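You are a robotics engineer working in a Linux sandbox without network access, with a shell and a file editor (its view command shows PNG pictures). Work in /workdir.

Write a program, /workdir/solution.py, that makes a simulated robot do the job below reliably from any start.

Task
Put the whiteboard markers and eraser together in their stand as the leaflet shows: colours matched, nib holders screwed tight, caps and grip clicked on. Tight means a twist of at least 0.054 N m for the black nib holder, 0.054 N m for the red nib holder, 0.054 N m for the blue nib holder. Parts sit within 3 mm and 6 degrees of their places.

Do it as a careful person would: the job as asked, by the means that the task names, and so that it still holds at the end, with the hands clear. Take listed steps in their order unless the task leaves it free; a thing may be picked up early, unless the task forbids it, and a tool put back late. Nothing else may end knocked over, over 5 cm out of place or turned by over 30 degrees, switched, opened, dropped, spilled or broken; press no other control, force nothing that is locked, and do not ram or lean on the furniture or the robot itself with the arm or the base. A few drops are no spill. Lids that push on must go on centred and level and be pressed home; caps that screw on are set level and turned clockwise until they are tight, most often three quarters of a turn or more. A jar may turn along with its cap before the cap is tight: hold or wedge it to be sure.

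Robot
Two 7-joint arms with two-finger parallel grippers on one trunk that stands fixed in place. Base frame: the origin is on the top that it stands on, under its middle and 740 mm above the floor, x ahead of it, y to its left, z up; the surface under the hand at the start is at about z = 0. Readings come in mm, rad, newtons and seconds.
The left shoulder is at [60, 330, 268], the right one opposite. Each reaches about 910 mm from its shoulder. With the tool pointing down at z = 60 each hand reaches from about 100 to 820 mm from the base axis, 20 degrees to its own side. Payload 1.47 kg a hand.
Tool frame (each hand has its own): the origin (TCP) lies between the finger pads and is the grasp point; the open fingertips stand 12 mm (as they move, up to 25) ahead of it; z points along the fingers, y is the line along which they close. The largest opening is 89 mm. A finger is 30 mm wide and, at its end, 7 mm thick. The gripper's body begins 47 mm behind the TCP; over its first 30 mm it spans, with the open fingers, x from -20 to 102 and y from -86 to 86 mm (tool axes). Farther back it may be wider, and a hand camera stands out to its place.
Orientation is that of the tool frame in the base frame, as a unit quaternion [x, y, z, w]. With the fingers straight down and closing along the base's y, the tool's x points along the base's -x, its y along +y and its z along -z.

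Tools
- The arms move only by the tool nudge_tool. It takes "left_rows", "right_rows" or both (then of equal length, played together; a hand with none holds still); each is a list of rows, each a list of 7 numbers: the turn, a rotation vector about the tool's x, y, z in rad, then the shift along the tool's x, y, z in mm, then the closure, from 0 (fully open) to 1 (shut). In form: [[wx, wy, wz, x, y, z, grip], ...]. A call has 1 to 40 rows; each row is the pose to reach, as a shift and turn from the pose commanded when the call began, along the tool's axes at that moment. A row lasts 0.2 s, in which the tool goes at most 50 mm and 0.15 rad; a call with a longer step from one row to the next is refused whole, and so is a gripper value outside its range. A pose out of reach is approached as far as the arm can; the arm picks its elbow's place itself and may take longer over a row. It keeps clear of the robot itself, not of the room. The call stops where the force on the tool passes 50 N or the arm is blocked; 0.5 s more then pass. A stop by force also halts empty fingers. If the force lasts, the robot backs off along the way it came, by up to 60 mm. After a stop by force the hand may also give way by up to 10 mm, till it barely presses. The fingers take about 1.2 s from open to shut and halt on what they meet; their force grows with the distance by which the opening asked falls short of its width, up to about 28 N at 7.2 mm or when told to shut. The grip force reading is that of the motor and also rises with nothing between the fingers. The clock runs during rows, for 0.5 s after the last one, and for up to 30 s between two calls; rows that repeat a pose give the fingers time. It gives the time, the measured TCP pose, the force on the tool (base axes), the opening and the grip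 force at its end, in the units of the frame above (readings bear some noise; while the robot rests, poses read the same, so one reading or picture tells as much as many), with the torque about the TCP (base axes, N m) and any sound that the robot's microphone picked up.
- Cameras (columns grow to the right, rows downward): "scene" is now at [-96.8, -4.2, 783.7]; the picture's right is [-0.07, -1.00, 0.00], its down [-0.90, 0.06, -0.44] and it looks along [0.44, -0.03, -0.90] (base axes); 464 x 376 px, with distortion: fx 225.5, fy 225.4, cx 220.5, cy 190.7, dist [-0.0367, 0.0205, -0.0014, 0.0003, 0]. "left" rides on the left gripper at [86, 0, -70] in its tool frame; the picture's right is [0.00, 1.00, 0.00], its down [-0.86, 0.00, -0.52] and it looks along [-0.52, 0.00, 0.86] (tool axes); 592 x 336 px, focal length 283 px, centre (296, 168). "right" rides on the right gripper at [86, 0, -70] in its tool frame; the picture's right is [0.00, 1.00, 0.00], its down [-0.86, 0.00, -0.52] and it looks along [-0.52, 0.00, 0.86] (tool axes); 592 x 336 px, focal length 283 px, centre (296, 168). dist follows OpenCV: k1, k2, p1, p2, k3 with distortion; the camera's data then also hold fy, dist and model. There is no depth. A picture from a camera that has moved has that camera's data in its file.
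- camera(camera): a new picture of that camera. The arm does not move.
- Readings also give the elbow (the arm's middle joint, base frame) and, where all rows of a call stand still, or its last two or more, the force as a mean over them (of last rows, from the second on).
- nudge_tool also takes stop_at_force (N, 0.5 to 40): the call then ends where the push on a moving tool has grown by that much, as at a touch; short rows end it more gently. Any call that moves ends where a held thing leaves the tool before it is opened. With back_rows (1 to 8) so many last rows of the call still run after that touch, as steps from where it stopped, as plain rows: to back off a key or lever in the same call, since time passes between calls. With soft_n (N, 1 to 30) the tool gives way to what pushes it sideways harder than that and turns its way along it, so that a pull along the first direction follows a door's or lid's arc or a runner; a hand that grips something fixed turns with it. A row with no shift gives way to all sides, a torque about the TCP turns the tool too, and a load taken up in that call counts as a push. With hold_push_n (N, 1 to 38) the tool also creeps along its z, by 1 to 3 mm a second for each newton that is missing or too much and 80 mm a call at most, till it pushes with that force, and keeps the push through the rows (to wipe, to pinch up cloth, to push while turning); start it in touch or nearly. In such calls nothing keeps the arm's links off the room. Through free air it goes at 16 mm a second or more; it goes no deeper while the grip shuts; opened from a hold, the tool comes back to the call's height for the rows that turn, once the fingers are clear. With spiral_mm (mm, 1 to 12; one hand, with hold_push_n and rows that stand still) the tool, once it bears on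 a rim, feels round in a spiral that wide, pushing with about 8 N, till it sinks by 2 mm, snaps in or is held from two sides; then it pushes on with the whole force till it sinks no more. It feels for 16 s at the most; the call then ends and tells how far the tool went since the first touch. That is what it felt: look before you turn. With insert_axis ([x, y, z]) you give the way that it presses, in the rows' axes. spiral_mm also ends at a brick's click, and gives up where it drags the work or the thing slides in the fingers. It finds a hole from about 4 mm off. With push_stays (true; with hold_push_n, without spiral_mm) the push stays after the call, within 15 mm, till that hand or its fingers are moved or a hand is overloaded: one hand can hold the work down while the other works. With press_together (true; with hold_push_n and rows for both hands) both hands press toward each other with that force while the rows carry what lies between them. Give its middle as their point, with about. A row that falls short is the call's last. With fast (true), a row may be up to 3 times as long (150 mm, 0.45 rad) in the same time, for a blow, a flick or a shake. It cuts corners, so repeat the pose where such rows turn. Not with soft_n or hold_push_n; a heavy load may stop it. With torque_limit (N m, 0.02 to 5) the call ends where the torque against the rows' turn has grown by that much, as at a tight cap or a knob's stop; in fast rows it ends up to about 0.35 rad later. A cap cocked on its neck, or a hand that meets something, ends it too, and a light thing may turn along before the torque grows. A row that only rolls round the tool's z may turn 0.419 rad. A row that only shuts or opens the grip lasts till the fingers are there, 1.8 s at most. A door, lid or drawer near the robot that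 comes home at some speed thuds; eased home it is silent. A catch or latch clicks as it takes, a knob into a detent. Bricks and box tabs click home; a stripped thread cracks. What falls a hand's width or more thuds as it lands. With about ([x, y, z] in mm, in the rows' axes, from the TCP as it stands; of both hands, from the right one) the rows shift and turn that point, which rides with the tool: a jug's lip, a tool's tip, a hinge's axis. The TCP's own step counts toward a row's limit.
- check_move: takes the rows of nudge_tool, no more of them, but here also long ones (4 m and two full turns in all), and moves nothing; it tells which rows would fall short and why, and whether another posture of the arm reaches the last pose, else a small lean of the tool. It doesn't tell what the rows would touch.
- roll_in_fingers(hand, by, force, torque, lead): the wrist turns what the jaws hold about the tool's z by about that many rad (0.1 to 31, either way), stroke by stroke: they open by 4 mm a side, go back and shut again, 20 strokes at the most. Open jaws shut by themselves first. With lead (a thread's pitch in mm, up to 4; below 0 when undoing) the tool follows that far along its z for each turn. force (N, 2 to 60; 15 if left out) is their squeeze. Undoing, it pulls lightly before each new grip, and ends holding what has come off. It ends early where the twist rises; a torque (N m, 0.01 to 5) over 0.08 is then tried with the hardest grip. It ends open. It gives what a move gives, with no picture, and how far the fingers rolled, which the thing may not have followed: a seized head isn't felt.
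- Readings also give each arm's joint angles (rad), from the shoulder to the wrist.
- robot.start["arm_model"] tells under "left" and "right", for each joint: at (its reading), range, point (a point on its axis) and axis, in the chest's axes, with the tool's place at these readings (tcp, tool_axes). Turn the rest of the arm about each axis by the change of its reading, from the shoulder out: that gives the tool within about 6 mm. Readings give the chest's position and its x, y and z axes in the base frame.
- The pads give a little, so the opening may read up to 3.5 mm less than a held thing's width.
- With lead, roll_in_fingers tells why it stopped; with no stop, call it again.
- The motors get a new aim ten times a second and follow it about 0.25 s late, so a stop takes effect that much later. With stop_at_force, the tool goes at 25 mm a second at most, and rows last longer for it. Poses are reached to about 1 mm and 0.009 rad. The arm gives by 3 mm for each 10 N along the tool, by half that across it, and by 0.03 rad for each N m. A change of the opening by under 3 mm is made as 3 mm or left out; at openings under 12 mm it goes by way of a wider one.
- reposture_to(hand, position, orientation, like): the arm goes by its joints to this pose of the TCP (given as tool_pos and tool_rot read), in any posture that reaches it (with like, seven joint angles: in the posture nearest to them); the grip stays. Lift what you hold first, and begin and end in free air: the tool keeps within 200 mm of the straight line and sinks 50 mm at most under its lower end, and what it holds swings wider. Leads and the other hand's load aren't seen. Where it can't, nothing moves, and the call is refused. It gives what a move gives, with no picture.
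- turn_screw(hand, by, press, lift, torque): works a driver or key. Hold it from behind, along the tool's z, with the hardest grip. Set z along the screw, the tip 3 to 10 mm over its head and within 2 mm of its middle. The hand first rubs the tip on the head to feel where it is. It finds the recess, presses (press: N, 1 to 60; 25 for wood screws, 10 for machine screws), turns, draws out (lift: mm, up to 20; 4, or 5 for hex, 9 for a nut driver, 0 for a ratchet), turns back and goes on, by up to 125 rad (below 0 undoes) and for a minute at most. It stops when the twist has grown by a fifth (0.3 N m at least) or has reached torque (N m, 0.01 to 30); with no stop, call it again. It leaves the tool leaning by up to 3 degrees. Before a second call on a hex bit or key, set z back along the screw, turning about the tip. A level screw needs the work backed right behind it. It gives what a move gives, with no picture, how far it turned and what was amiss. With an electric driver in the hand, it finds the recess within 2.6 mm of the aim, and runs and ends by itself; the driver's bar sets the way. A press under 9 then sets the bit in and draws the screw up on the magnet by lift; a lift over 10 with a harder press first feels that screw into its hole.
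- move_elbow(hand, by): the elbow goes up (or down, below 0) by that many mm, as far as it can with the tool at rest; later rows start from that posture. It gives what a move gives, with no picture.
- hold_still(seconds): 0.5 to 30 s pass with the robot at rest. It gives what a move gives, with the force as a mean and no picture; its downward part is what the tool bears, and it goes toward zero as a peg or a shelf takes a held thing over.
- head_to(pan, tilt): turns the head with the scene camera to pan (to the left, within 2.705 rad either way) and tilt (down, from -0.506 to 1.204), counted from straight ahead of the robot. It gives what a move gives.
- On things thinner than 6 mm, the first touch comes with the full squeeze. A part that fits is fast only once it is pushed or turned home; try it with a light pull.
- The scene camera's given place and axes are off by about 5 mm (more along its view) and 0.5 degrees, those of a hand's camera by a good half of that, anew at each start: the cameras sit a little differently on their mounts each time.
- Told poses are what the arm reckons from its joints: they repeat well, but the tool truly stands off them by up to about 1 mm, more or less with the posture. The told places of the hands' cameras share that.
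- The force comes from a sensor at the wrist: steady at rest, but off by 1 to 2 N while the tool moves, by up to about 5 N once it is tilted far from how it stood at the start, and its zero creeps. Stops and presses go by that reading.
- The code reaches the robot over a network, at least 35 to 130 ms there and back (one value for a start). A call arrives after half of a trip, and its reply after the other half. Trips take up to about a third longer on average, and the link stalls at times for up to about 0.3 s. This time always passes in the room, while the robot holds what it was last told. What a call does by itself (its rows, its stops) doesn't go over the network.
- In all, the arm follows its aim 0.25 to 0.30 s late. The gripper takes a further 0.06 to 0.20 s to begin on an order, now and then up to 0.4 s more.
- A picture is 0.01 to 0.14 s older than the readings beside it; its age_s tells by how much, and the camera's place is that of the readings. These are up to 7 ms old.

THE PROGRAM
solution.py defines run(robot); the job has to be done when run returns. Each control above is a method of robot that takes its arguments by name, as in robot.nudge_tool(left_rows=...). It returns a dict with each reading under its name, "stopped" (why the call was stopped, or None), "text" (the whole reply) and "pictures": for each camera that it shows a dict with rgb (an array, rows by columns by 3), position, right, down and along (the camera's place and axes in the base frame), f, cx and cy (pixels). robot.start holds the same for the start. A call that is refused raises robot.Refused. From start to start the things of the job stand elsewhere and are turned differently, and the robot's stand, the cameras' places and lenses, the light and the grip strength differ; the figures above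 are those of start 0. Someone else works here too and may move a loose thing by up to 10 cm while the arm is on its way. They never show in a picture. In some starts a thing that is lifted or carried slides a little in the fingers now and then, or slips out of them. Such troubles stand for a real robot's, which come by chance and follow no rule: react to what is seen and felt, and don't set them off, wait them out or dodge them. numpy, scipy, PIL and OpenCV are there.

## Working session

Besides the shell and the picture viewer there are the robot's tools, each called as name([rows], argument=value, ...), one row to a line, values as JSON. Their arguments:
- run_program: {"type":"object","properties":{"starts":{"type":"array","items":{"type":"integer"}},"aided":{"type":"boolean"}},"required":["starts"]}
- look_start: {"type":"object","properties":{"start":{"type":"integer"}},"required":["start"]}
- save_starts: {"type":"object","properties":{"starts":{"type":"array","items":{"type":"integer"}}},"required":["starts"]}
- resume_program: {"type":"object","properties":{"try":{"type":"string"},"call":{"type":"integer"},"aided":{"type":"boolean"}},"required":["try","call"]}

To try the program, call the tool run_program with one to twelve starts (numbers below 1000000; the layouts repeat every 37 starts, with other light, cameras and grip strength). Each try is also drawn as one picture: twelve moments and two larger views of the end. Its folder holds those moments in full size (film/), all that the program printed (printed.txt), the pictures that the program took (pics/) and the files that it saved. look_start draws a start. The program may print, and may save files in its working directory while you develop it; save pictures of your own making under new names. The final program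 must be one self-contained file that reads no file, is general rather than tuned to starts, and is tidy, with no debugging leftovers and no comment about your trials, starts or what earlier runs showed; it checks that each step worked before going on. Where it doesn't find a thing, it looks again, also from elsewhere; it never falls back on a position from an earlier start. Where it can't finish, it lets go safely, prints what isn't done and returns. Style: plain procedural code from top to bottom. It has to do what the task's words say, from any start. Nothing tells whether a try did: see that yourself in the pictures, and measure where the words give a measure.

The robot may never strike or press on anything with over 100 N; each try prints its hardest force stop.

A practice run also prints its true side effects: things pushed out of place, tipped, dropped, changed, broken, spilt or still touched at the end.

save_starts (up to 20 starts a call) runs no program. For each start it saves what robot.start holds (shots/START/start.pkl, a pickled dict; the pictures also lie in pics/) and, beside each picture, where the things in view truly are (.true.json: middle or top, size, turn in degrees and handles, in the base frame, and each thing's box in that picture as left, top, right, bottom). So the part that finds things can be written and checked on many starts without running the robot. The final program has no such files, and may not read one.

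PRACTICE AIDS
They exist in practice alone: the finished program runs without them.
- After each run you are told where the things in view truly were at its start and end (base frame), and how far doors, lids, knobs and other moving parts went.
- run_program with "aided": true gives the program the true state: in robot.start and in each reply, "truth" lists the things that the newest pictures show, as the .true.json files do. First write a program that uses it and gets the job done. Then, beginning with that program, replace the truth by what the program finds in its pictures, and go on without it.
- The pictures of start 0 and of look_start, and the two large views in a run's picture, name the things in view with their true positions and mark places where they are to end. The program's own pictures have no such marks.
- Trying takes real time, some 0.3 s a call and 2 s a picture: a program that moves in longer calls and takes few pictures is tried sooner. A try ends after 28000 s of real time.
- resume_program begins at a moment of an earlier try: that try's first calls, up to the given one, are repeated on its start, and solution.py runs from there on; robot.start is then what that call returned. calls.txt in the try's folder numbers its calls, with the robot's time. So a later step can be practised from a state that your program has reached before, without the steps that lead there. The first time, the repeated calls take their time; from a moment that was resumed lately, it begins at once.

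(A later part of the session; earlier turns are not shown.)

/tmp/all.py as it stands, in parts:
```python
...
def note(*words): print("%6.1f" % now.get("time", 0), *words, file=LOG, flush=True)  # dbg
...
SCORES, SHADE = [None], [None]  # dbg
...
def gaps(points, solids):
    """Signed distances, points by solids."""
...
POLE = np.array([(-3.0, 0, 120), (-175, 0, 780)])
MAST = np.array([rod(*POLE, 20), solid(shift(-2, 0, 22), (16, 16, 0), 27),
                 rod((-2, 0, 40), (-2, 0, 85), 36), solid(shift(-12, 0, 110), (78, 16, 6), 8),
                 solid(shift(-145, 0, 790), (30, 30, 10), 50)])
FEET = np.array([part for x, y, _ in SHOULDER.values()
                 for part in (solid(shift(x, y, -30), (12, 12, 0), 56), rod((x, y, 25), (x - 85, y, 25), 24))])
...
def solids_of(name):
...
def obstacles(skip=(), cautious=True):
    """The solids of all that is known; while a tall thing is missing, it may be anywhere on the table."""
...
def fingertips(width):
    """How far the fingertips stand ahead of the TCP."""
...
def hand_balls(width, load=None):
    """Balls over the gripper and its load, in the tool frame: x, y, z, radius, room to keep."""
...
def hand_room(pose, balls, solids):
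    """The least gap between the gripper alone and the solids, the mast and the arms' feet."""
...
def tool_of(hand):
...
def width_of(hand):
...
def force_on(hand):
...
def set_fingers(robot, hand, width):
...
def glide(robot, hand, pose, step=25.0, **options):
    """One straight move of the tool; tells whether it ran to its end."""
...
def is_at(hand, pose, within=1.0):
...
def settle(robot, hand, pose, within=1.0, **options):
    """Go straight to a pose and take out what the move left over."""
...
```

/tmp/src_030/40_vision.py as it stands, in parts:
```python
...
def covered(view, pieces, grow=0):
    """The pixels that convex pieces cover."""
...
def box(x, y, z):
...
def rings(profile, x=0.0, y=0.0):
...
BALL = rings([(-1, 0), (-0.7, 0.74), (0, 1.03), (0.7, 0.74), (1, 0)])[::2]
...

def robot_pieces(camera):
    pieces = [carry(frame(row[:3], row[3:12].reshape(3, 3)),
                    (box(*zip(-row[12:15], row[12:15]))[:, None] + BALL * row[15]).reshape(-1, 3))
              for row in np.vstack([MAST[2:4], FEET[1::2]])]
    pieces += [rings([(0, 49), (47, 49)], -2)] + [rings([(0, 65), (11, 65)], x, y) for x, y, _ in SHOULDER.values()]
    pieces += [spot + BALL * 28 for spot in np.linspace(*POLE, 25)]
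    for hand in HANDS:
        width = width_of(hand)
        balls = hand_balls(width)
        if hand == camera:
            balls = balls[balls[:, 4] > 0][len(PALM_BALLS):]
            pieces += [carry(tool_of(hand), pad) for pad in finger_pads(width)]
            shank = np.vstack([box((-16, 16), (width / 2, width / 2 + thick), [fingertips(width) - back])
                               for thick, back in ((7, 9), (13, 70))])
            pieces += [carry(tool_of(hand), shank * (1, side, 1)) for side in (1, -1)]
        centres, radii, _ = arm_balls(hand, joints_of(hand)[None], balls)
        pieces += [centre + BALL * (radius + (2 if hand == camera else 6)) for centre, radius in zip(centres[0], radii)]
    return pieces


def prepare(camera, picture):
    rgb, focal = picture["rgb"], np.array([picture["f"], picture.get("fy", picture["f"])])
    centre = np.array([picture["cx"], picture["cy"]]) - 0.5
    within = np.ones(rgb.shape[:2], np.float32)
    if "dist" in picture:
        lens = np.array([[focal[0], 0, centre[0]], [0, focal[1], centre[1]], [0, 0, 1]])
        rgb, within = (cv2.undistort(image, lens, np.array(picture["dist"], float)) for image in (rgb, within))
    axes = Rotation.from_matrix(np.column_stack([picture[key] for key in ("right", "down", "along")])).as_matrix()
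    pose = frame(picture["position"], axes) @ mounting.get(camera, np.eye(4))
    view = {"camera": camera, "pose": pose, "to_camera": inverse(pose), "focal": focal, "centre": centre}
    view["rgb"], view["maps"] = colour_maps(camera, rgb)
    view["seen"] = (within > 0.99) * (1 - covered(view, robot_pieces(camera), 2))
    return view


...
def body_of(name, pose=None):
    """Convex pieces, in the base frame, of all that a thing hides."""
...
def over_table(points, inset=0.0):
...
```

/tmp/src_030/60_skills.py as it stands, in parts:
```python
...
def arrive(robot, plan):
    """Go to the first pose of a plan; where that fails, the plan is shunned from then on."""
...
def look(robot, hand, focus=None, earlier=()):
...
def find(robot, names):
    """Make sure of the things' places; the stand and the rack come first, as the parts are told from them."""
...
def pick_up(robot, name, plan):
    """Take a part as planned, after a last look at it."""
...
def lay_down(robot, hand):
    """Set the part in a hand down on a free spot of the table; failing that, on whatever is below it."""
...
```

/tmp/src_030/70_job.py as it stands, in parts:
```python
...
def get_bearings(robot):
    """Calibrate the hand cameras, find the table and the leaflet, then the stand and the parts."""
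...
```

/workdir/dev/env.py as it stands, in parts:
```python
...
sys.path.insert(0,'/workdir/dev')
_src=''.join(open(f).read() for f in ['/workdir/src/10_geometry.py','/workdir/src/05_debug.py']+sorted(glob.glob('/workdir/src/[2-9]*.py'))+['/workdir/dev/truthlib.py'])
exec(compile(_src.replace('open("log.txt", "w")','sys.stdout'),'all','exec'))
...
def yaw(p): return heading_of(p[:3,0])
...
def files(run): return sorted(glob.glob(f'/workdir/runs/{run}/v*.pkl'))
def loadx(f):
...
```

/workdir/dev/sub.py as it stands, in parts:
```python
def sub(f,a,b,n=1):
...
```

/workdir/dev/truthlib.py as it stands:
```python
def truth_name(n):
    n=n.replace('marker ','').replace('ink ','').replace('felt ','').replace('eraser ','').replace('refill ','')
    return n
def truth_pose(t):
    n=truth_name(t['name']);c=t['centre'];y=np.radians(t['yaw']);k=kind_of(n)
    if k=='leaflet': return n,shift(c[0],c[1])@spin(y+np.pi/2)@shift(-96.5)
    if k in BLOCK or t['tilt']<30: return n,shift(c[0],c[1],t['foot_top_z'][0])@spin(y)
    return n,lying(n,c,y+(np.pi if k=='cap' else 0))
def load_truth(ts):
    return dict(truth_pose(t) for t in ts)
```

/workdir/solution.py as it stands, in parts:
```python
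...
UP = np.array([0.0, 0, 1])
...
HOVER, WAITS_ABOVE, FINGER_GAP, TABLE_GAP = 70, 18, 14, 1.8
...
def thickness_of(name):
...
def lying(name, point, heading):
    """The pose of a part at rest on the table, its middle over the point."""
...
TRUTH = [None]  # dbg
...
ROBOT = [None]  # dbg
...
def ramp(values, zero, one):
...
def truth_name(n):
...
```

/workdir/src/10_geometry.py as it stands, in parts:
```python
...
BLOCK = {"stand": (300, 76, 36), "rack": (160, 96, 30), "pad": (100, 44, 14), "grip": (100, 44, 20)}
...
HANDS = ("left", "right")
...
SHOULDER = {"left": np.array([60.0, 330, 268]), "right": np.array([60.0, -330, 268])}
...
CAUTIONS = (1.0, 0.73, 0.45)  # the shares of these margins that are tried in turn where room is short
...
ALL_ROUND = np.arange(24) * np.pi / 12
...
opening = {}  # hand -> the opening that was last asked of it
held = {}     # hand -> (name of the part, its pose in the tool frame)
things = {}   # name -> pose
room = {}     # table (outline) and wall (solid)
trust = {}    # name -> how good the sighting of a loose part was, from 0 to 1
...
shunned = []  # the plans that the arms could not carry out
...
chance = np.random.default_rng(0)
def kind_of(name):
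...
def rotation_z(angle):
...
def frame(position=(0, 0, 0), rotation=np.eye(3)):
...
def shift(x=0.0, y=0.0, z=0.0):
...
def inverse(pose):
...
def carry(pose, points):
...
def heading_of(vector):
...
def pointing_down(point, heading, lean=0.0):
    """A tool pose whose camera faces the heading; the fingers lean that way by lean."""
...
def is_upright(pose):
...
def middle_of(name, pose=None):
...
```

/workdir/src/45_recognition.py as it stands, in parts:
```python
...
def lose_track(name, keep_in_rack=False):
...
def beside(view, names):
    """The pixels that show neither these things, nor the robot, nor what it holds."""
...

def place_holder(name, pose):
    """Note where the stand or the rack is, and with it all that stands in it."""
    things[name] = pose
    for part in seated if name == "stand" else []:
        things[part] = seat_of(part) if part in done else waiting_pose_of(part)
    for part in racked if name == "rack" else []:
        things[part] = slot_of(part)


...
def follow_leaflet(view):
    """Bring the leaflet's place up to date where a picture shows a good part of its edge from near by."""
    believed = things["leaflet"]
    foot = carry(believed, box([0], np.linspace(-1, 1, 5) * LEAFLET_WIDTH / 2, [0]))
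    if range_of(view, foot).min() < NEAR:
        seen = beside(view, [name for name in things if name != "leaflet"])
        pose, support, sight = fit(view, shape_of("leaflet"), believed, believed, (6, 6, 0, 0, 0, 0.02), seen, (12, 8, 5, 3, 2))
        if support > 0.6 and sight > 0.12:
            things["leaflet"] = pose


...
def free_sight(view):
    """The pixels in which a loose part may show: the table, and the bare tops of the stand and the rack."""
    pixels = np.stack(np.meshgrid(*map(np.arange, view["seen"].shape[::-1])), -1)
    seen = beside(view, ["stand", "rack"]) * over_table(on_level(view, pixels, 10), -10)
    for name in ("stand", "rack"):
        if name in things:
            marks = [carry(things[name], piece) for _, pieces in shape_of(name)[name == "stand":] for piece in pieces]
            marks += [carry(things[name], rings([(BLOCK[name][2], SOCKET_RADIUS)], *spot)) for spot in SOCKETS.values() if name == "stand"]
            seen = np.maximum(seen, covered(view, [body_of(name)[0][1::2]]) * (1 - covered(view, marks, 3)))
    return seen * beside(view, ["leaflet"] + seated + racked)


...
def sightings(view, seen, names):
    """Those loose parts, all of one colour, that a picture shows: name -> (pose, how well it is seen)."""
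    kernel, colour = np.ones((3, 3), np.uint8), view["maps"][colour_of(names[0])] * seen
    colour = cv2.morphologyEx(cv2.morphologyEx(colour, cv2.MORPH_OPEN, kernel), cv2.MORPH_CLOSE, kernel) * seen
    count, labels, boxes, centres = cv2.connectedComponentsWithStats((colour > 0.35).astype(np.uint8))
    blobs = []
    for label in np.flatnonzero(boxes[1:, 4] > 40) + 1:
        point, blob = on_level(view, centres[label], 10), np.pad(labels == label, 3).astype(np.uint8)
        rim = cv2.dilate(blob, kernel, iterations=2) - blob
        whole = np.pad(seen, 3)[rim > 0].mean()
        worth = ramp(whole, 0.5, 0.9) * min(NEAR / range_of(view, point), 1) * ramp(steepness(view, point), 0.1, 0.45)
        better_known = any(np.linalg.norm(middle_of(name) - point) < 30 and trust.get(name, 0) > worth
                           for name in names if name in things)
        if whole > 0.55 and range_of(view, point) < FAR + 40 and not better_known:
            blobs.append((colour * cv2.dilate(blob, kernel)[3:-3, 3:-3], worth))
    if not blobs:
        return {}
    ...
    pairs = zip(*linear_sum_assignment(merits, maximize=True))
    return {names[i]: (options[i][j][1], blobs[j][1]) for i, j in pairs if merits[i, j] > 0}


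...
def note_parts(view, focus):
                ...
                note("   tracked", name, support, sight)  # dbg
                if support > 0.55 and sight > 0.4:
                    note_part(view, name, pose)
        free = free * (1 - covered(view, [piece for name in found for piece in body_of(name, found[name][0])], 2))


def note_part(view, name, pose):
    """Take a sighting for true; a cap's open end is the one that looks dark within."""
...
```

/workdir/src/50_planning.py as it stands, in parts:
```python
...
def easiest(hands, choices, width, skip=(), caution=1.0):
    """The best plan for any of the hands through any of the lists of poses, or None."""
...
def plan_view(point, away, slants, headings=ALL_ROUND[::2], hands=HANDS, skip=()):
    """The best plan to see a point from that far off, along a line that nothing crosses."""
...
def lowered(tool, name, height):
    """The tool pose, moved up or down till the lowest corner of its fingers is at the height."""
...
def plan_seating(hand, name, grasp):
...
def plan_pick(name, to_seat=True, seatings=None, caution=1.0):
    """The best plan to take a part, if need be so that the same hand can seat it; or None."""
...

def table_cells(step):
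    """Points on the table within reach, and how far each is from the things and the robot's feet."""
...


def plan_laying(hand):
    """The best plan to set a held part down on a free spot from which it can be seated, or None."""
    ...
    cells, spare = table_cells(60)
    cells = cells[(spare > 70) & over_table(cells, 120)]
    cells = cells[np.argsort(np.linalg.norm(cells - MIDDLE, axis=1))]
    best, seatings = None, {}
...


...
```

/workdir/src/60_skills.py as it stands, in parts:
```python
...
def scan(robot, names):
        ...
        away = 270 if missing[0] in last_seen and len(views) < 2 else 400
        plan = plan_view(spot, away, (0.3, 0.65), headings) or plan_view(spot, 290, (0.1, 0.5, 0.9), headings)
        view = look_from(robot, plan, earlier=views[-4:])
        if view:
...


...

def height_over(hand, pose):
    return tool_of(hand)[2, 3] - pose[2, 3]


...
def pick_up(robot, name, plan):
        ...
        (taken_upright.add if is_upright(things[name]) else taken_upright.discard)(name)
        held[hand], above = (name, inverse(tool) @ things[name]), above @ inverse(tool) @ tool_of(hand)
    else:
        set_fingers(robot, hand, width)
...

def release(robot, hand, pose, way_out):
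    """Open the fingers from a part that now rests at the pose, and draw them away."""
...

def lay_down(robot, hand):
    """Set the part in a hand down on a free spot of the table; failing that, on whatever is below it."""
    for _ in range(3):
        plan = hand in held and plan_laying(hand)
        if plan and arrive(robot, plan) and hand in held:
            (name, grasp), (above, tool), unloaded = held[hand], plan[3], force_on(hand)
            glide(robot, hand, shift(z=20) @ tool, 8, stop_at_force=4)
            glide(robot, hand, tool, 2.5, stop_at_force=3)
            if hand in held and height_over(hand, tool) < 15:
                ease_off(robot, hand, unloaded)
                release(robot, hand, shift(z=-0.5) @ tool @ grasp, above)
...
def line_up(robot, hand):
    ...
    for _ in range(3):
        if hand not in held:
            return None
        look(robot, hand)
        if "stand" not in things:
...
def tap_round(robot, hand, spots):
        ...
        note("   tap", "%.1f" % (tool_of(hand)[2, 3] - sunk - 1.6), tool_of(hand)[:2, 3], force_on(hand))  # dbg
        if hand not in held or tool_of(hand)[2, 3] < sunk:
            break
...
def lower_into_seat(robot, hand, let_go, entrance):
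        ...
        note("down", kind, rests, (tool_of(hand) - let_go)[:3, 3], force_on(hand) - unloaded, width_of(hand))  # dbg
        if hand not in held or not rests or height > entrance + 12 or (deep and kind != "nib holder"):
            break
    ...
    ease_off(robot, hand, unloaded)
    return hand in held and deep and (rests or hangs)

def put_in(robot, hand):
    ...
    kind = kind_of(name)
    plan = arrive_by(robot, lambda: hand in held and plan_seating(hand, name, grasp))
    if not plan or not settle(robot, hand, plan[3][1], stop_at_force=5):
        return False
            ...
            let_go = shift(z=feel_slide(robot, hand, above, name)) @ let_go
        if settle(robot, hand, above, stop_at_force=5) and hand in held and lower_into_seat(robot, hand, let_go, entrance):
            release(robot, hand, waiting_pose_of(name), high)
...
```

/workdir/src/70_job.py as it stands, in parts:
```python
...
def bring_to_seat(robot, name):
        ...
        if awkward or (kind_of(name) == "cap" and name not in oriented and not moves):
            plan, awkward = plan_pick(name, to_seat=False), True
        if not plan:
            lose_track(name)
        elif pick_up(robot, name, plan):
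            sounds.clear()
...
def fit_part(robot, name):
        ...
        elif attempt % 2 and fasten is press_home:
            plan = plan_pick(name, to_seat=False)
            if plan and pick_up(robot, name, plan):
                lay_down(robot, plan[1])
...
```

```bash
cd /workdir; python - <<'E'
exec(open('/workdir/dev/sub.py').read())
sub('45_recognition.py','if support > 0.6 and sight > 0.12:','if support > 0.6 and sight > 0.08:')
# focus not confirmed
sub('45_recognition.py','''                if support > 0.55 and sight > 0.4:
                    note_part(view, name, pose)
''','''                if support > 0.55 and sight > 0.4:
                    note_part(view, name, pose)
                elif sight > 0.6:
                    lose_track(name)
''')
# coloured parts in front of feet, stand and rack
sub('40_vision.py','''def robot_pieces(camera):
    pieces = [carry(frame(row[:3], row[3:12].reshape(3, 3)),
                    (box(*zip(-row[12:15], row[12:15]))[:, None] + BALL * row[15]).reshape(-1, 3))
              for row in np.vstack([MAST[2:4], FEET[1::2]])]
    pieces += [rings([(0, 49), (47, 49)], -2)] + [rings([(0, 65), (11, 65)], x, y) for x, y, _ in SHOULDER.values()]
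    pieces += [spot + BALL * 28 for spot in np.linspace(*POLE, 25)]
    for hand in HANDS:
''','''def feet_pieces():
    pieces = [carry(frame(row[:3], row[3:12].reshape(3, 3)),
                    (box(*zip(-row[12:15], row[12:15]))[:, None] + BALL * row[15]).reshape(-1, 3))
              for row in np.vstack([MAST[2:4], FEET[1::2]])]
    return pieces + [rings([(0, 49), (47, 49)], -2)] + [rings([(0, 65), (11, 65)], x, y) for x, y, _ in SHOULDER.values()]


def robot_pieces(camera):
    pieces = [spot + BALL * 28 for spot in np.linspace(*POLE, 25)]
    for hand in HANDS:
''')
sub('40_vision.py','''    view["seen"] = (within > 0.99) * (1 - covered(view, robot_pieces(camera), 2))
''','''    vivid = sum(view["maps"][colour] for colour in ("red", "blue", "green")) > 0.6
    view["vivid"] = cv2.dilate(vivid.astype(np.float32), np.ones((9, 9), np.uint8))
    hidden = np.maximum(covered(view, robot_pieces(camera), 2), covered(view, feet_pieces(), 2) * (1 - view["vivid"]))
    view["seen"] = (within > 0.99) * (1 - hidden)
''')
sub('45_recognition.py','''    """The pixels in which a loose part may show: the table, and the bare tops of the stand and the rack."""''',
'''    """The pixels in which a loose part may show: the table, the stand's and the rack's bare tops, colour on their sides."""''')
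sub('45_recognition.py','''            seen = np.maximum(seen, covered(view, [body_of(name)[0][1::2]]) * (1 - covered(view, marks, 3)))
''','''            faces = np.maximum(covered(view, [body_of(name)[0][1::2]]), covered(view, body_of(name), 3) * view["vivid"])
            seen = np.maximum(seen, faces * (1 - covered(view, marks, 3)))
''')
# scan diversity
sub('60_skills.py','''        plan = plan_view(spot, away, (0.3, 0.65), headings) or plan_view(spot, 290, (0.1, 0.5, 0.9), headings)
''','''        some = headings if len(views) < 6 else chance.permutation(headings)[:4]
        plan = plan_view(spot, away, (0.3, 0.65), some) or plan_view(spot, 290, (0.1, 0.5, 0.9), headings)
''')
# firm hold
sub('10_geometry.py','held = {}     # hand -> (name of the part, its pose in the tool frame)\n','held = {}     # hand -> (name of the part, its pose in the tool frame)\ngirth = {}    # hand -> the opening at which it gripped that part\n')
sub('60_skills.py','''def height_over(hand, pose):''','''def holds_well(hand):
    """The fingers close further when a part has slid to their edge."""
    return hand in held and width_of(hand) > girth[hand] - 1.3


def height_over(hand, pose):''')
sub('60_skills.py','''        held[hand], above = (name, inverse(tool) @ things[name]), above @ inverse(tool) @ tool_of(hand)
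''','''        held[hand], girth[hand] = (name, inverse(tool) @ things[name]), width_of(hand)
        above = above @ inverse(tool) @ tool_of(hand)
''')
sub('60_skills.py','''        if hand not in held:
            return None
        look(robot, hand)''','''        if not holds_well(hand):
            return None
        look(robot, hand)''')
sub('60_skills.py','if hand not in held or tool_of(hand)[2, 3] < sunk:','if not holds_well(hand) or tool_of(hand)[2, 3] < sunk:')
sub('60_skills.py','if hand not in held or not rests or height','if not holds_well(hand) or not rests or height')
sub('60_skills.py','return hand in held and deep and (rests or hangs)','return holds_well(hand) and deep and (rests or hangs)')
sub('60_skills.py','lambda: hand in held and plan_seating(hand, name, grasp))','lambda: holds_well(hand) and plan_seating(hand, name, grasp))')
sub('60_skills.py','if not plan or not settle(robot, hand, plan[3][1], stop_at_force=5):','if not plan or not holds_well(hand) or not settle(robot, hand, plan[3][1], stop_at_force=5):')
sub('60_skills.py','stop_at_force=5) and hand in held and lower_into_seat','stop_at_force=5) and holds_well(hand) and lower_into_seat')
# bare spot
sub('60_skills.py','''def lay_down(robot, hand):
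    """Set the part in a hand down on a free spot of the table; failing that, on whatever is below it."""
    for _ in range(3):
        plan = hand in held and plan_laying(hand)
        if plan and arrive(robot, plan) and hand in held:
            (name, grasp), (above, tool), unloaded = held[hand], plan[3], force_on(hand)
            glide(robot, hand, shift(z=20) @ tool, 8, stop_at_force=4)
            glide(robot, hand, tool, 2.5, stop_at_force=3)
''','''def lay_down(robot, hand):
    """Set the part in a hand down on a free spot of the table; failing that, on whatever is below it."""
    for _ in range(4):
        plan = hand in held and plan_laying(hand)
        if plan and arrive(robot, plan) and hand in held:
            (name, grasp), (above, tool), unloaded = held[hand], plan[3], force_on(hand)
            if is_bare(look(robot, hand), middle_of(name, tool @ grasp)):
                glide(robot, hand, shift(z=20) @ tool, 8, stop_at_force=4)
                glide(robot, hand, tool, 2.5, stop_at_force=3)
''')
sub('45_recognition.py','''def place_holder(name, pose):''','''def is_bare(view, point):
    """Whether a picture shows nothing but wood round a spot of the table."""
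    around = covered(view, [rings([(0, 55)], *point[:2])]) * beside(view, [])
    note("   bare", "%.3f" % ((around * (view["maps"]["wood"] < 0.2)).sum() / (around.sum() + 1)), around.sum())  # dbg
    return (around * (view["maps"]["wood"] < 0.2)).sum() <= 0.06 * around.sum()


def place_holder(name, pose):''')
sub('50_planning.py','''    cells = cells[(spare > 70) & over_table(cells, 120)]
''','''    for _, _, _, poses in shunned:
        spare = np.minimum(spare, np.linalg.norm((cells - poses[-1][:3, 3])[:, :2], axis=1))
    cells = cells[(spare > 70) & over_table(cells, 120)]
''')
# rake
sub('50_planning.py','''def table_cells(step):''','''def plan_rake(name):
    """The best plan to get a part out of a nook with shut fingers, by pushing it or by rolling it under them."""
    body, middle, level = np.vstack(body_of(name)), middle_of(name), things[name][2, 3] > 25
    around, balls = np.vstack([obstacles([name]), MAST, FEET]), hand_balls(0)
    around = around[around[:, 2] > -100]
    axis, ways = heading_of(things[name][:3, 0 if kind_of(name) in BLOCK or is_upright(things[name]) else 2]), []
    for turn in ALL_ROUND[::3]:
        ahead, aside = rotation_z(axis + turn)[:, :2].T
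        spare = [gaps(body + far * ahead, around).min() for far in (0, 15, 30, 60)]
        if min(spare) > spare[0] - 1.5 and spare[-1] > spare[0] + 8 and over_table(middle + 60 * ahead, 40):
            behind, top = ((body - middle) @ ahead).min() - 20, body[:, 2].max()
            ways += [(spare[-1], middle + behind * ahead + offset * aside, body[:, 2].min() + 3, 80 * ahead) for offset in (0, -6, 6)]
            if not is_upright(things[name]) or kind_of(name) in BLOCK:
                ways.append((spare[-1] / 3, middle + 3 * ahead, top - 4, 45 * ahead))
    for (_, point, height, move), caution in itertools.product(sorted(ways, key=lambda way: -way[0]), CAUTIONS[::2]):
        tools = [lowered(pointing_down(point, heading, lean) @ shift(-15 * np.sign(lean), 0, -fingertips(0)), name, height)
                 for heading in ALL_ROUND[::2] for lean in (0, -0.35, 0.35, -0.7, 0.7)]
        tools = [tool for tool in tools if height > middle[2] or hand_room(tool, balls, np.array(solids_of(name))) > 0]
        plan = easiest(HANDS, [[shift(z=35) @ tool, tool, shift(*move) @ tool] for tool in tools], 0, [name], caution)
        if plan:
            return plan
    return None


def table_cells(step):''')
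sub('50_planning.py',', level = np.vstack(body_of(name)), middle_of(name), things[name][2, 3] > 25',' = np.vstack(body_of(name)), middle_of(name)')
sub('60_skills.py','''def release(robot, hand, pose, way_out):''','''def rake_out(robot, name, plan):
    """Push or roll a part to where the fingers can get round it."""
    _, hand, _, (above, start, end) = plan
    set_fingers(robot, hand, 0)
    if arrive(robot, plan):
        glide(robot, hand, start, 2.5, stop_at_force=3)
        note("rake", name, (tool_of(hand) - start)[:3, 3], force_on(hand), (end - start)[:3, 3])  # dbg
        if not is_at(hand, start, 9) or not glide(robot, hand, end @ inverse(start) @ tool_of(hand), 5, stop_at_force=7):
            shunned.append(plan)
        note("raked", name, (tool_of(hand) - end)[:3, 3], force_on(hand))  # dbg
        glide(robot, hand, above @ inverse(start) @ tool_of(hand), 12)


def release(robot, hand, pose, way_out):''')
sub('70_job.py','''            plan, awkward = plan_pick(name, to_seat=False), True
        if not plan:
            lose_track(name)
''','''            plan, awkward = plan_move(name), True
        if not plan:
            plan = name not in racked and trust.get(name, 0) > 0.6 and plan_rake(name)
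            if plan:
                rake_out(robot, name, plan)
            lose_track(name)
''')
sub('70_job.py','''            plan = plan_pick(name, to_seat=False)
            if plan and pick_up''','''            plan = plan_move(name)
            if plan and pick_up''')
sub('50_planning.py','''def plan_rake(name):''','''def plan_move(name):
    """The best plan to take a part just to move it, with less room to spare if need be; or None."""
    return next(filter(None, (plan_pick(name, to_seat=False, caution=caution) for caution in CAUTIONS)), None)


def plan_rake(name):''')
E
cat > dev/t_b.py <<'E'
exec(open('/workdir/dev/env.py').read())
for i in (40,44,47,48,50,51,52,54,55,62,95,114,117):
    v,d,T=loadx(files('030_start48')[i-1]); trust.clear()
    seen=free_sight(v); SCORES[0]=None
    r=sightings(v,seen,['red nib holder','red cap'])
    print(i,{n:middle_of(n,p[0]) for n,p in r.items()},SCORES[0] and {k:np.round([x[0],x[2]],2) for k,x in SCORES[0].items()})
name='red nib holder';things[name]=r[name][0]
for h in HANDS: opening[h]=88
t=time.time();p=plan_move(name);print(p and p[:2],time.time()-t)
t=time.time();p=plan_rake(name);print(p and (p[:2],p[3][1],p[3][2][:3,3]),time.time()-t)
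v,d,T=loadx('/workdir/runs/030_start38/v055.pkl');name='red cap'
t=time.time();p=plan_move(name);print(p and p[:2],time.time()-t)
t=time.time();p=plan_rake(name);print(p and (p[:2],p[3][1],p[3][2][:3,3]),time.time()-t)
follow_leaflet(v);print(things['leaflet'][:2,3])
t=time.time();p=plan_move(name);print(p and p[:2],time.time()-t)
E
python dev/t_b.py
```

```text
40 {'red nib holder': array([40.26, 42.37,  9.1 ])} {'red nib holder': array([0.86, 0.84]), 'red cap': array([0.58, 0.21])}
44 {'red nib holder': array([40.13, 42.02,  9.1 ])} {'red nib holder': array([0.85, 0.8 ])}
47 {'red cap': array([38.61, 47.84, 10.5 ])} {'red cap': array([0.73, 0.63])}
48 {'red nib holder': array([40.03, 43.13,  9.1 ])} {'red nib holder': array([0.87, 0.85])}
50 {'red nib holder': array([33.25, 46.19, 22.  ])} {'red nib holder': array([0.71, 0.86])}
51 {'red nib holder': array([40.  , 42.71,  9.1 ]), 'red cap': array([ 401.06, -182.56,   10.5 ])} {'red nib holder': array([0.87, 0.71]), 'red cap': array([0.9 , 0.61])}
52 {'red nib holder': array([33.61, 46.9 , 22.  ])} {'red nib holder': array([0.69, 0.85])}
54 {'red nib holder': array([41.9 , 40.77,  9.1 ])} {'red nib holder': array([0.72, 0.96])}
55 {'red nib holder': array([40.15, 41.4 ,  9.1 ])} {'red nib holder': array([0.81, 1.  ])}
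62 {'red nib holder': array([40.56, 42.63,  9.1 ])} {'red nib holder': array([0.89, 0.84])}
95 {'red nib holder': array([40.63, 41.38,  9.1 ])} {'red nib holder': array([0.81, 1.  ])}
114 {'red nib holder': array([40.19, 41.45,  9.1 ])} {'red nib holder': array([0.81, 1.  ])}
117 {'red nib holder': array([40.29, 40.74,  9.1 ])} {'red nib holder': array([0.69, 1.  ])}
None 1.4784331321716309
None 0.26145434379577637
None 1.0694820880889893
((np.float64(0.2763145483064309), 'left'), array([[   0.94,   -0.  ,   -0.34,  -34.71],
       [  -0.  ,   -1.  ,    0.  , -108.3 ],
       [  -0.34,    0.  ,   -0.94,   45.91],
       [   0.  ,    0.  ,    0.  ,    1.  ]]), array([   9.31, -117.63,   45.91])) 0.5562870502471924
[ -30.8  -355.29]
(np.float64(2.5989595450349485), 'left') 0.21211981773376465
```

```bash
cd /workdir; cat > dev/t_b.py <<'E'
exec(open('/workdir/dev/env.py').read())
v,d,T=loadx(files('030_start48')[116]); name='red nib holder'; things[name]=T[name]
for h in HANDS: opening[h]=88
print(things['stand'][:3,3],np.degrees(yaw(things['stand'])),{k:middle_of(k) for k in things if k in seated})
body, middle = np.vstack(body_of(name)), middle_of(name)
around, balls = np.vstack([obstacles([name]), MAST, FEET]), hand_balls(0)
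around = around[around[:, 2] > -100]
axis=heading_of(things[name][:3,2])
for turn in ALL_ROUND[::3]:
    ahead, aside = rotation_z(axis + turn)[:, :2].T
    spare = [gaps(body + far * ahead, around).min() for far in (0, 15, 30, 60)]
    print(ahead,np.round(spare))
    if min(spare) > spare[0] - 1.5 and spare[-1] > spare[0] + 8:
        behind, top = ((body - middle) @ ahead).min() - 20, body[:, 2].max()
        for point,height,move in [(middle + behind * ahead + offset * aside, body[:, 2].min() + 3, 80 * ahead) for offset in (0, -6, 6)]+[(middle + 3 * ahead, top - 4, 45 * ahead)]:
            best=[]
            for heading in ALL_ROUND:
              for lean in (0,-.35,.35,-.7,.7,-1):
                tool=lowered(pointing_down(point, heading, lean) @ shift(-15 * np.sign(lean), 0, -fingertips(0)), name, height)
                r=[hand_room(p,balls,obstacles([name])) for p in (shift(z=35)@tool,tool,shift(*move)@tool)]+[hand_room(tool, balls, np.array(solids_of(name))) if height<5 else 9]
                P=carry(tool,balls[:,:3]);m=(gaps(P,MAST)-balls[:,3:4]).min()
                best.append((round(min(r[1:]),1),round(heading,1),lean,np.round(r),round(m)))
            print('   ',height.round(),[b for b in sorted(best,key=lambda b:-b[0])[:2]])
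E
python dev/t_b.py | sed 's/np.float64//g; s/array//g'
```

```text
[136.59  78.03  -0.  ] 80.67376501054994 {'black barrel': ([109.25, -39.09,  51.  ]), 'red barrel': ([118.65,  18.15,  51.  ]), 'blue barrel': ([128.05,  75.38,  51.  ]), 'black cartridge': ([109.25, -39.09,  56.  ]), 'red cartridge': ([118.65,  18.15,  56.  ]), 'blue cartridge': ([128.05,  75.38,  56.  ]), 'black nib holder': ([109.25, -39.09, 110.  ]), 'blue nib holder': ([128.05,  75.38, 110.  ])}
[0.24 0.97 0.  ] [-14.  -1.  13.  36.]
    3.0 [((-21.9), (1.3), -1, ([-17., -22.,  -4., -22.]), -21), ((-22.8), (1.0), -1, ([-21., -23., -14., -23.]), -23)]
    3.0 [((-16.1), (1.3), -1, ([-11., -16.,  -4., -16.]), -16), ((-18.9), (1.3), -0.7, ([-19., -19.,   2., -19.]), -18)]
    3.0 [((-27.6), (1.3), -1, ([-22., -28.,  -2., -28.]), -27), ((-28.5), (1.0), -1, ([-22., -28., -10., -28.]), -28)]
    21.0 [((4.7), (2.1), -1, ([13.,  5., 23.,  9.]), 5), ((4.5), (1.8), -1, ([13.,  4., 23.,  9.]), 4)]
[-0.52  0.86  0.  ] [-14.  -6.   5.  27.]
    3.0 [((-5.7), (1.6), -1, ([-3., -6.,  5., -1.]), 2), ((-13.7), (1.6), -0.7, ([-12., -14.,   5., -14.]), -11)]
    3.0 [((-7.7), (1.6), -1, ([-8., -8.,  5.,  3.]), 6), ((-8.3), (1.6), -0.7, ([-7., -8.,  5., -8.]), -5)]
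    3.0 [((-4.5), (1.6), -1, ([-4., -4.,  5., -4.]), -1), ((-15.7), (1.3), -1, ([-16., -16.,   5.,   2.]), 5)]
    21.0 [((3.1), (2.1), -1, ([12.,  3., 23.,  9.]), 3), ((2.8), (1.8), -1, ([11.,  3., 23.,  9.]), 3)]
[-0.97  0.24  0.  ] [-14. -15. -16.  -9.]
[-0.86 -0.52  0.  ] [-14. -27. -27. -27.]
[-0.24 -0.97  0.  ] [-14. -19. -22. -21.]
[ 0.52 -0.86  0.  ] [-14.  -9.  -1.   2.]
    3.0 [((-6.0), (1.6), -1, ([24.,  5., -6.,  9.]), 14), ((-14.3), (1.6), -0.7, ([ 18.,   5., -14.,   7.]), 7)]
    3.0 [((-5.4), (1.6), -1, ([19.,  5., -5., 11.]), 11), ((-17.0), (1.3), -1, ([ 20.,   5., -17.,  11.]), 11)]
    3.0 [((-8.6), (1.6), -1, ([28.,  5., -9.,  7.]), 18), ((-9.4), (1.6), -0.7, ([22.,  5., -9.,  5.]), 11)]
    21.0 [((-5.6), (1.6), -1, ([ 8.,  1., -6.,  9.]), 1), ((-15.8), (1.6), -0.7, ([  5.,  -2., -16.,   9.]), -2)]
[ 0.97 -0.24  0.  ] [-14.  -2.  11. -17.]
[0.86 0.52 0.  ] [-14.   1.  15.  -5.]
    3.0 [((-29.7), (1.0), -1, ([-32., -30., -26., -30.]), -30), ((-29.7), (1.3), -1, ([-31., -30., -13., -30.]), -30)]
    3.0 [((-30.9), (0.5), -1, ([-34., -31., -27., -31.]), -31), ((-30.9), (0.8), -1, ([-36., -31., -27., -31.]), -31)]
    3.0 [((-28.0), (2.9), -1, ([-38., -28., -13., -28.]), -28), ((-28.8), (2.6), -1, ([-21., -29.,  -1., -29.]), -29)]
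    21.0 [((4.8), (1.8), -1, ([13.,  5.,  5.,  9.]), 5), ((3.9), (2.1), -1, ([11.,  5.,  4.,  9.]), 5)]
```

```bash
cd /workdir; sed -i "s/things\[name\]=T\[name\]/trust.clear();things[name]=sightings(v,free_sight(v),[name])[name][0];print(things[name][:3,2:].T)/" dev/t_b.py; python dev/t_b.py | sed 's/np.float64//g; s/array//g' | tail -n +1 | cut -c1-150
```

```text
[[ 0.8  -0.54 -0.26]
 [22.72 52.68 14.79]]
[136.59  78.03  -0.  ] 80.67376501054994 {'black barrel': ([109.25, -39.09,  51.  ]), 'red barrel': ([118.65,  18.15,  51.  ]), 'blue barrel': ([128.0
[ 0.83 -0.56  0.  ] [  0.  -1.   2. -14.]
[0.98 0.19 0.  ] [  0.   9.   1. -15.]
[0.56 0.83 0.  ] [ 0. 14. 17.  4.]
[-0.19  0.98  0.  ] [ 0. 10. 23. 50.]
    3.0 [((-6.9), (1.3), -1, ([-7., -7.,  5., -3.]), -3), ((-7.0), (1.6), -1, ([-2., -7.,  5., -7.]), -6)]
    3.0 [((-4.2), (1.6), -1, ([-0., -4.,  5., -1.]), 0), ((-12.9), (1.3), -1, ([-13., -13.,   1.,  -2.]), 3)]
    3.0 [((-9.0), (1.3), -1, ([-3., -9.,  5., -9.]), -9), ((-11.4), (1.3), -0.7, ([-10., -11.,   5., -11.]), -11)]
    21.0 [((4.6), (2.1), -1, ([13.,  5., 23.,  9.]), 5), ((4.3), (1.8), -1, ([13.,  4., 23.,  9.]), 4)]
[-0.83  0.56  0.  ] [ 0.  2.  7. 22.]
    3.0 [((-5.4), (1.8), -1, ([-4., -5.,  4., -0.]), 3), ((-8.4), (1.8), -0.7, ([-7., -8., -2., -8.]), -5)]
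    3.0 [((-6.5), (1.8), -0.7, ([-6., -6.,  3., -2.]), 1), ((-6.5), (5.0), 0.7, ([-6., -6.,  3., -2.]), 1)]
    3.0 [((-4.3), (1.8), -1, ([-4., -4., -1., -4.]), -1), ((-11.2), (1.6), -0.7, ([-11., -11.,  -7.,  -1.]), 2)]
    21.0 [((2.4), (2.1), -1, ([11.,  2., 16.,  9.]), 2), ((2.2), (1.6), -1, ([ 8.,  2., 16.,  9.]), 2)]
[-0.98 -0.19  0.  ] [  0.  -9. -13. -16.]
[-0.56 -0.83  0.  ] [  0. -13. -23. -27.]
[ 0.19 -0.98  0.  ] [  0. -12. -17. -11.]
```

```bash
cd /workdir; python - <<'E'
exec(open('/workdir/dev/sub.py').read())
sub('45_recognition.py','return {names[i]: (options[i][j][1], blobs[j][1]) for i, j in pairs if merits[i, j] > 0}',
 'return {names[i]: (options[i][j][1], blobs[j][1] * ramp(options[i][j][0], 0.45, 0.82)) for i, j in pairs if merits[i, j] > 0}')
s=open('/workdir/src/50_planning.py').read()
a=s.index('def plan_rake');b=s.index('def table_cells')
s=s[:a]+'''def ways_out(name):
    """Strokes of a fingertip that would free a part, the best first: (start, move), behind the part or on its top."""
    body, middle, ways = np.vstack(body_of(name)), middle_of(name), []
    around = np.vstack([row for other in things if other != name for row in solids_of(other)] + [MAST, FEET])
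    axis = heading_of(things[name][:3, 0 if is_upright(things[name]) else 2])
    for turn in ALL_ROUND[::3]:
        ahead, aside = rotation_z(axis + turn)[:, :2].T
        spare = [gaps(body + far * ahead, around).min() for far in (0, 15, 30, 60)]
        if min(spare) > spare[0] - 1.5 and spare[-1] > spare[0] + 8 and over_table(middle + 60 * ahead, 40):
            behind = middle + (((body - middle) @ ahead).min() - 20) * ahead + (body[:, 2].min() + 3 - middle[2]) * UP
            ways += [(spare[-1], behind + offset * aside, 80 * ahead) for offset in (0, -6, 6)]
            if kind_of(name) in BLOCK or not is_upright(things[name]):
                top = middle + (body[:, 2].max() - 4 - middle[2]) * UP
                ways += [(spare[-1] / offset, top + offset * ahead, 45 * ahead) for offset in (3, 8)]
    return [way[1:] for way in sorted(ways, key=lambda way: -way[0])]


def plan_rake(name):
    """The best plan to get a part out of a nook with shut fingers, by pushing it or by rolling it under them."""
    for (start, move), caution in itertools.product(ways_out(name), CAUTIONS[::2]):
        tools = [lowered(pointing_down(start, heading, lean) @ shift(-15 * np.sign(lean), 0, -fingertips(0)), name, start[2])
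                 for heading in ALL_ROUND[::2] + chance.random() for lean in (0, -0.35, 0.35, -0.7, 0.7, -1)]
        if start[2] < middle_of(name)[2]:
            tools = [tool for tool in tools if hand_room(tool, hand_balls(0), np.array(solids_of(name))) > 0]
        plan = easiest(HANDS, [[shift(z=35) @ tool, tool, shift(*move) @ tool] for tool in tools], 0, [name], caution)
        if plan:
            return plan
    return None


'''+s[b:]
open('/workdir/src/50_planning.py','w').write(s)
s=open('/workdir/src/60_skills.py').read()
a=s.index('def rake_out');b=s.index('def release')
s=s[:a]+'''def rake_out(robot, name):
    """Push or roll a part to where the fingers can get round it; afterwards it has to be found anew."""
    plan, believed = name not in racked and plan_rake(name), middle_of(name)
    if plan:
        _, hand, _, (above, start, end) = plan
        set_fingers(robot, hand, 0)
        if arrive(robot, plan) and look(robot, hand, name) and name in things and np.linalg.norm(middle_of(name) - believed) < 4:
            glide(robot, hand, start, 2.5, stop_at_force=3)
            note("rake", name, (tool_of(hand) - start)[:3, 3], force_on(hand), (end - start)[:3, 3], start[:3, 2])  # dbg
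            if not is_at(hand, start, 9) or not glide(robot, hand, end @ inverse(start) @ tool_of(hand), 5, stop_at_force=7):
                shunned.append(plan)
            note("raked", name, (tool_of(hand) - end)[:3, 3], force_on(hand))  # dbg
            glide(robot, hand, above @ inverse(start) @ tool_of(hand), 12)
        elif name in things:
            return
    lose_track(name)


'''+s[b:]
open('/workdir/src/60_skills.py','w').write(s)
sub('70_job.py','''            plan = name not in racked and trust.get(name, 0) > 0.6 and plan_rake(name)
            if plan:
                rake_out(robot, name, plan)
            lose_track(name)
''','''            rake_out(robot, name)
''')
E
cat > dev/exp_rake.py <<'E'

def T(name):
    return [np.round(t["centre"], 1) for t in TRUTH[0] or [] if truth_name(t["name"]) == name]


def corner(robot, name, spot, toward, far):
    """lay the part at spot, across 'toward', and push it"""
    find(robot, [name])
    for _ in range(3):
        plan = plan_move(name)
        if plan and pick_up(robot, name, plan): break
        find(robot, [name])
    hand = plan[1]; grasp = held[hand][1]; h = heading_of(toward) + np.pi / 2
    tools = [shift(z=0.5) @ lying(name, spot, h + t) @ inverse(grasp) for t in (0, np.pi)]
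    plan = easiest([hand], [[shift(z=HOVER) @ t, t] for t in tools], thickness_of(name) + FINGER_GAP, caution=0.45)
    if not plan: note("cannot corner", name); lay_down(robot, hand); return False
    arrive(robot, plan); glide(robot, hand, plan[3][1], 3, stop_at_force=3)
    release(robot, hand, plan[3][1] @ grasp, plan[3][0])
    start = np.array([*spot[:2], 3]) - toward * (thickness_of(name) / 2 + 24)
    tools = [lowered(pointing_down(start, heading_of(toward) + t, l) @ shift(z=-fingertips(0)), name, 3) for t, l in ((np.pi / 2, 0), (-np.pi / 2, 0), (0, 0.5), (np.pi, -0.5), (np.pi, -0.9))]
    plan = easiest(HANDS, [[shift(z=50) @ t, t, shift(*(toward * (far + 8))) @ t] for t in tools], 0, [name], 0.45)
    if not plan: note("cannot push", name); return False
    hand = plan[1]; set_fingers(robot, hand, 0); arrive(robot, plan); glide(robot, hand, plan[3][1], 5, stop_at_force=3)
    glide(robot, hand, shift(*(toward * (far + 22))) @ plan[3][1], 2, stop_at_force=1.5)
    glide(robot, hand, plan[3][1], 5); glide(robot, hand, plan[3][0]); things[name] = shift(*(toward * far)) @ things[name]
    lose_track(name)
    return True


def free_it(robot, name):
    for k in range(6):
        if not find(robot, [name]): note("NOT FOUND"); return
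        note("FREE", name, middle_of(name), T(name))
        plan = plan_move(name)
        if plan and k:
            if pick_up(robot, name, plan):
                lay_down(robot, plan[1]); note("FREED", name); return
        else:
            note("  has grasp" if plan else "  no grasp"); rake_out(robot, name)


def run(robot):
    ROBOT[0] = robot
    get_bearings(robot)
    S = things["stand"]
    if corner(robot, "blue cap", carry(S, (20, -38 - 10.5 - 45, 0)), S[:3, 1], 45): free_it(robot, "blue cap")
    S = things["stand"]
    if corner(robot, "black nib holder", carry(S, (20, -38 - 10.5 - 45, 0)), S[:3, 1], 45): free_it(robot, "black nib holder")
    S = things["stand"]
    if corner(robot, "grip", carry(S, (20, -38 - 22 - 45, 0)), S[:3, 1], 45): free_it(robot, "grip")
    d = np.array([np.cos(0.9), -np.sin(0.9), 0])
    if corner(robot, "red nib holder", d * (45 + 10.5 + 70), -d, 70): free_it(robot, "red nib holder")
    if corner(robot, "black cap", d * (45 + 10.5 + 70), -d, 70): free_it(robot, "black cap")
E
dev/build.sh; cat dev/exp_rake.py >> solution.py
```

```text
2060 solution.py
```

run_program(starts=[31], aided=true)

```text
start 31: the program ran to its end; ended at 625 s after 326 calls; force stops 0; side effects: none; picture: runs/032_start31/film.png
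truly, at the start (base frame, mm): marker stand middle [275.0, 62.0, 18.0], turned 2.0 degrees; black marker barrel middle [320.0, 212.0, 48.0], turned -52.0 degrees; black ink cartridge middle [398.0, 204.0, 49.0], turned -52.0 degrees; red marker barrel middle [354.0, 169.0, 48.0], turned -52.0 degrees; red ink cartridge middle [331.0, 290.0, 49.0], turned -52.0 degrees; blue marker barrel middle [287.0, 256.0, 48.0], turned -52.0 degrees; blue ink cartridge middle [365.0, 247.0, 49.0], turned -52.0 degrees; felt pad middle [473.0, -41.0, 9.0], turned -94.0 degrees; black marker cap middle [237.0, -332.0, 11.0], turned 128.0 degrees; red nib holder middle [274.0, -135.0, 9.0], turned -134.0 degrees; red marker cap middle [495.0, -356.0, 11.0], turned -101.0 degrees; blue nib holder middle [398.0, -251.0, 9.0], turned 8.0 degrees; blue marker cap middle [340.0, -98.0, 11.0], turned 53.0 degrees; eraser grip middle [349.0, -472.0, 10.0], turned -78.0 degrees; refill rack middle [343.0, 230.0, 15.0], turned -52.0 degrees; leaflet middle [628.0, 28.0, 133.0], turned -95.0 degrees
truly, at the end (base frame, mm): marker stand middle [275.0, 62.0, 18.0], turned 2.0 degrees; black marker barrel middle [320.0, 212.0, 48.0], turned -52.0 degrees; black ink cartridge middle [398.0, 204.0, 49.0], turned -52.0 degrees; red marker barrel middle [354.0, 169.0, 48.0], turned -52.0 degrees; red ink cartridge middle [331.0, 290.0, 49.0], turned -52.0 degrees; blue marker barrel middle [287.0, 256.0, 48.0], turned -52.0 degrees; blue ink cartridge middle [365.0, 247.0, 49.0], turned -52.0 degrees; felt pad middle [473.0, -41.0, 9.0], turned -94.0 degrees; black marker cap middle [200.0, -192.0, 11.0], turned -53.0 degrees; red nib holder middle [317.0, -192.0, 9.0], turned -96.0 degrees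; blue nib holder middle [398.0, -251.0, 9.0], turned 8.0 degrees; blue marker cap middle [296.0, 14.0, 10.0], turned 92.0 degrees; eraser grip middle [201.0, -70.0, 10.0], turned 41.0 degrees
```

```bash
cd /workdir; awk '$1>48' runs/032_start31/log.txt | grep -v "picture\|noted\|follow\|search\|shade\|bear\| hold " | sed 's/array//g; s/  */ /g' | cut -c1-150
```

```text
 48.8 gripped blue cap right 20.7 [-0.46 -0.45 -0. ] [-0.4 -0.4 0.2]
 77.8 find 1 blue cap spot [250. -75. 10.] doubt 1651
 81.8 FREE blue cap [297.04 14.62 10.5 ] [([295., 14., 10.])]
 81.8 no grasp
 88.6 tracked blue cap 0.0 0.8389830508474576
 88.6 find 1 blue cap spot [300. -75. 10.] doubt 1652
 93.0 find 1 blue cap spot [150. 150. 10.] doubt 1501
 95.8 find 1 blue cap spot [450. 150. 10.] doubt 1405
 100.2 find 1 blue cap spot [100. -25. 10.] doubt 1269
 103.6 find 1 blue cap spot [ 300. -325. 10.] doubt 1222
 108.2 FREE blue cap [295.66 15.14 10.5 ] [([295., 14., 10.])]
 108.2 no grasp
 115.6 tracked blue cap 0.0 0.8547008547008547
 115.6 find 1 blue cap spot [ 300. -100. 10.] doubt 1653
 120.1 FREE blue cap [296.59 15.16 10.5 ] [([295., 14., 10.])]
 120.1 no grasp
 126.6 tracked blue cap 0.0 0.8376068376068376
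 126.6 find 1 blue cap spot [250. -75. 10.] doubt 1652
 130.8 find 1 blue cap spot [200. 175. 10.] doubt 1498
 133.8 find 1 blue cap spot [475. 125. 10.] doubt 1391
 137.6 find 1 blue cap spot [ 50. -75. 10.] doubt 1275
 142.2 find 1 blue cap spot [ 550. -250. 10.] doubt 1195
 149.2 FREE blue cap [296.05 15.83 10.5 ] [([295., 14., 10.])]
 149.2 no grasp
 157.0 tracked blue cap 0.0 0.8376068376068376
 157.0 find 1 blue cap spot [300. -75. 10.] doubt 1653
 162.4 find 1 blue cap spot [175. 175. 10.] doubt 1505
 165.7 find 1 blue cap spot [475. 125. 10.] doubt 1398
 169.2 find 1 blue cap spot [ 100. -100. 10.] doubt 1287
 174.0 find 1 blue cap spot [ 275. -350. 10.] doubt 1208
 178.9 find 1 blue cap spot [ 600. -175. 10.] doubt 1021
 184.3 find 1 blue cap spot [575. 50. 10.] doubt 912
 184.3 find 1 blue cap spot [125. 450. 10.] doubt 905
 190.4 find 1 blue cap spot [350. 125. 10.] doubt 778
 196.2 FREE blue cap [296.67 14.25 10.5 ] [([295., 14., 10.])]
 196.2 no grasp
 210.0 tracked blue cap 0.0 0.7521367521367521
 210.0 find 1 blue cap spot [325. -75. 10.] doubt 1653
 215.0 find 1 blue cap spot [200. 200. 10.] doubt 1510
 222.0 find 1 blue cap spot [475. 150. 10.] doubt 1398
 240.4 FREE blue cap [296.97 16.09 10.5 ] [([295., 14., 10.])]
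 240.4 no grasp
 255.4 tracked blue cap 0.0 0.8305084745762712
 269.0 gripped black nib holder right 20.7 [ 0.31 0.36 -0.25] [-0.2 0. 0.2]
 295.4 find 1 black nib holder spot [250. -75. 10.] doubt 1655
 299.1 FREE black nib holder [295.27 -27.91 9.1 ] [([294., -29., 9.])]
 299.1 has grasp
 305.3 tracked black nib holder 0.6231884057971014 0.9928057553956835
 310.3 rake black nib holder [ 0.71 -0.52 0.1 ] [-0.2 -0.1 0. ] [ 58.65 -54.4 0. ] [-0.29 -0.19 -0.94]
 314.3 raked black nib holder [ 0.46 -0.31 -0. ] [-0.2 0. 0.4]
 315.6 find 1 black nib holder spot [275. -75. 10.] doubt 1655
 319.3 FREE black nib holder [351.88 -42.37 9.1 ] [([351., -43., 9.])]
 331.5 gripped black nib holder right 20.7 [ 0.73 -0. -0.3 ] [-0.3 0.1 0.3]
 336.2 bare 0.000 16742.0
 345.3 laid black nib holder [ 396.29 -143.65 14.79]
 345.3 FREED black nib holder
 354.5 gripped grip right 44.1 [-0.03 0.15 -0.17] [0. 0.1 0.8]
 383.5 find 1 grip spot [275. -75. 10.] doubt 1661
 387.1 FREE grip [298.41 -17.35 10. ] [([298., -18., 10.])]
 387.1 no grasp
 395.2 tracked grip 0.6118143459915611 0.983402489626556
 399.6 rake grip [ 0.13 -0.34 4.62] [-0.2 0.1 0.5] [-30.66 -32.94 0. ] [-0.27 -0.21 -0.94]
 402.0 raked grip [-0.41 -0.4 4.82] [-0.1 -0.2 0.7]
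 403.2 find 1 grip spot [ 250. -100. 10.] doubt 1659
 406.9 FREE grip [283.74 -32.31 10. ] [([284., -33., 10.])]
 420.3 gripped grip right 44.1 [-0.14 0.41 0.63] [-0.2 -0.5 1. ]
 424.0 bare 0.000 3806.0
 432.8 laid grip [200. -70. 0.]
 432.8 FREED grip
 454.8 gripped red nib holder left 20.7 [-0.23 -0.25 0. ] [0.4 0. 0. ]
 484.3 find 1 red nib holder spot [ 75. -75. 10.] doubt 1653
 488.0 FREE red nib holder [ 73.25 -93.56 9.1 ] [([ 73., -93., 9.])]
 488.0 has grasp
 497.8 rake red nib holder [ 0.05 0.46 -0.2 ] [ 0.4 -0.3 -0.2] [-50.02 -62.43 0. ] [-0.3 0.16 -0.94]
 501.6 raked red nib holder [ 9.07 11.29 0.9 ] [ 0.3 -0.2 -0.2]
 502.8 find 1 red nib holder spot [ 100. -125. 10.] doubt 1653
 507.1 FREE red nib holder [ 69.65 -139.23 9.1 ] [([ 69., -139., 9.])]
 519.0 gripped red nib holder left 21.3 [-0.55 -0.41 -0.2 ] [ 0.3 0. -0.1]
 524.1 bare 0.000 20871.0
 534.1 laid red nib holder [ 299.43 -184.68 14.79]
 534.1 FREED red nib holder
 545.7 gripped black cap left 20.7 [-0.17 -0.34 0.2 ] [ 0. -0.1 -0.1]
 572.2 find 1 black cap spot [ 100. -100. 10.] doubt 1651
 575.9 FREE black cap [ 79.9 -99.77 10.5 ] [([ 79., -100., 10.])]
 575.9 has grasp
 584.0 tracked black cap 0.8292682926829268 0.8118811881188119
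 588.8 rake black cap [ 1.52 0.25 -0.11] [ 0.6 -0.1 -0.5] [ -9.9 -79.38 0. ] [-0.64 0.03 -0.76]
 590.8 raked black cap [ 7.52 55.74 0.29] [0.5 0.1 0. ]
 592.0 find 1 black cap spot [ 100. -125. 10.] doubt 1651
 597.2 FREE black cap [ 79.07 -112.68 10.5 ] [([ 78., -113., 10.])]
 607.4 gripped black cap left 20.7 [ 0.57 -0.72 0.5 ] [0.5 0.2 0.4]
 615.7 bare 0.000 17792.0
 625.1 laid black cap [ 185.63 -200.84 10.5 ]
 625.1 FREED black cap
```

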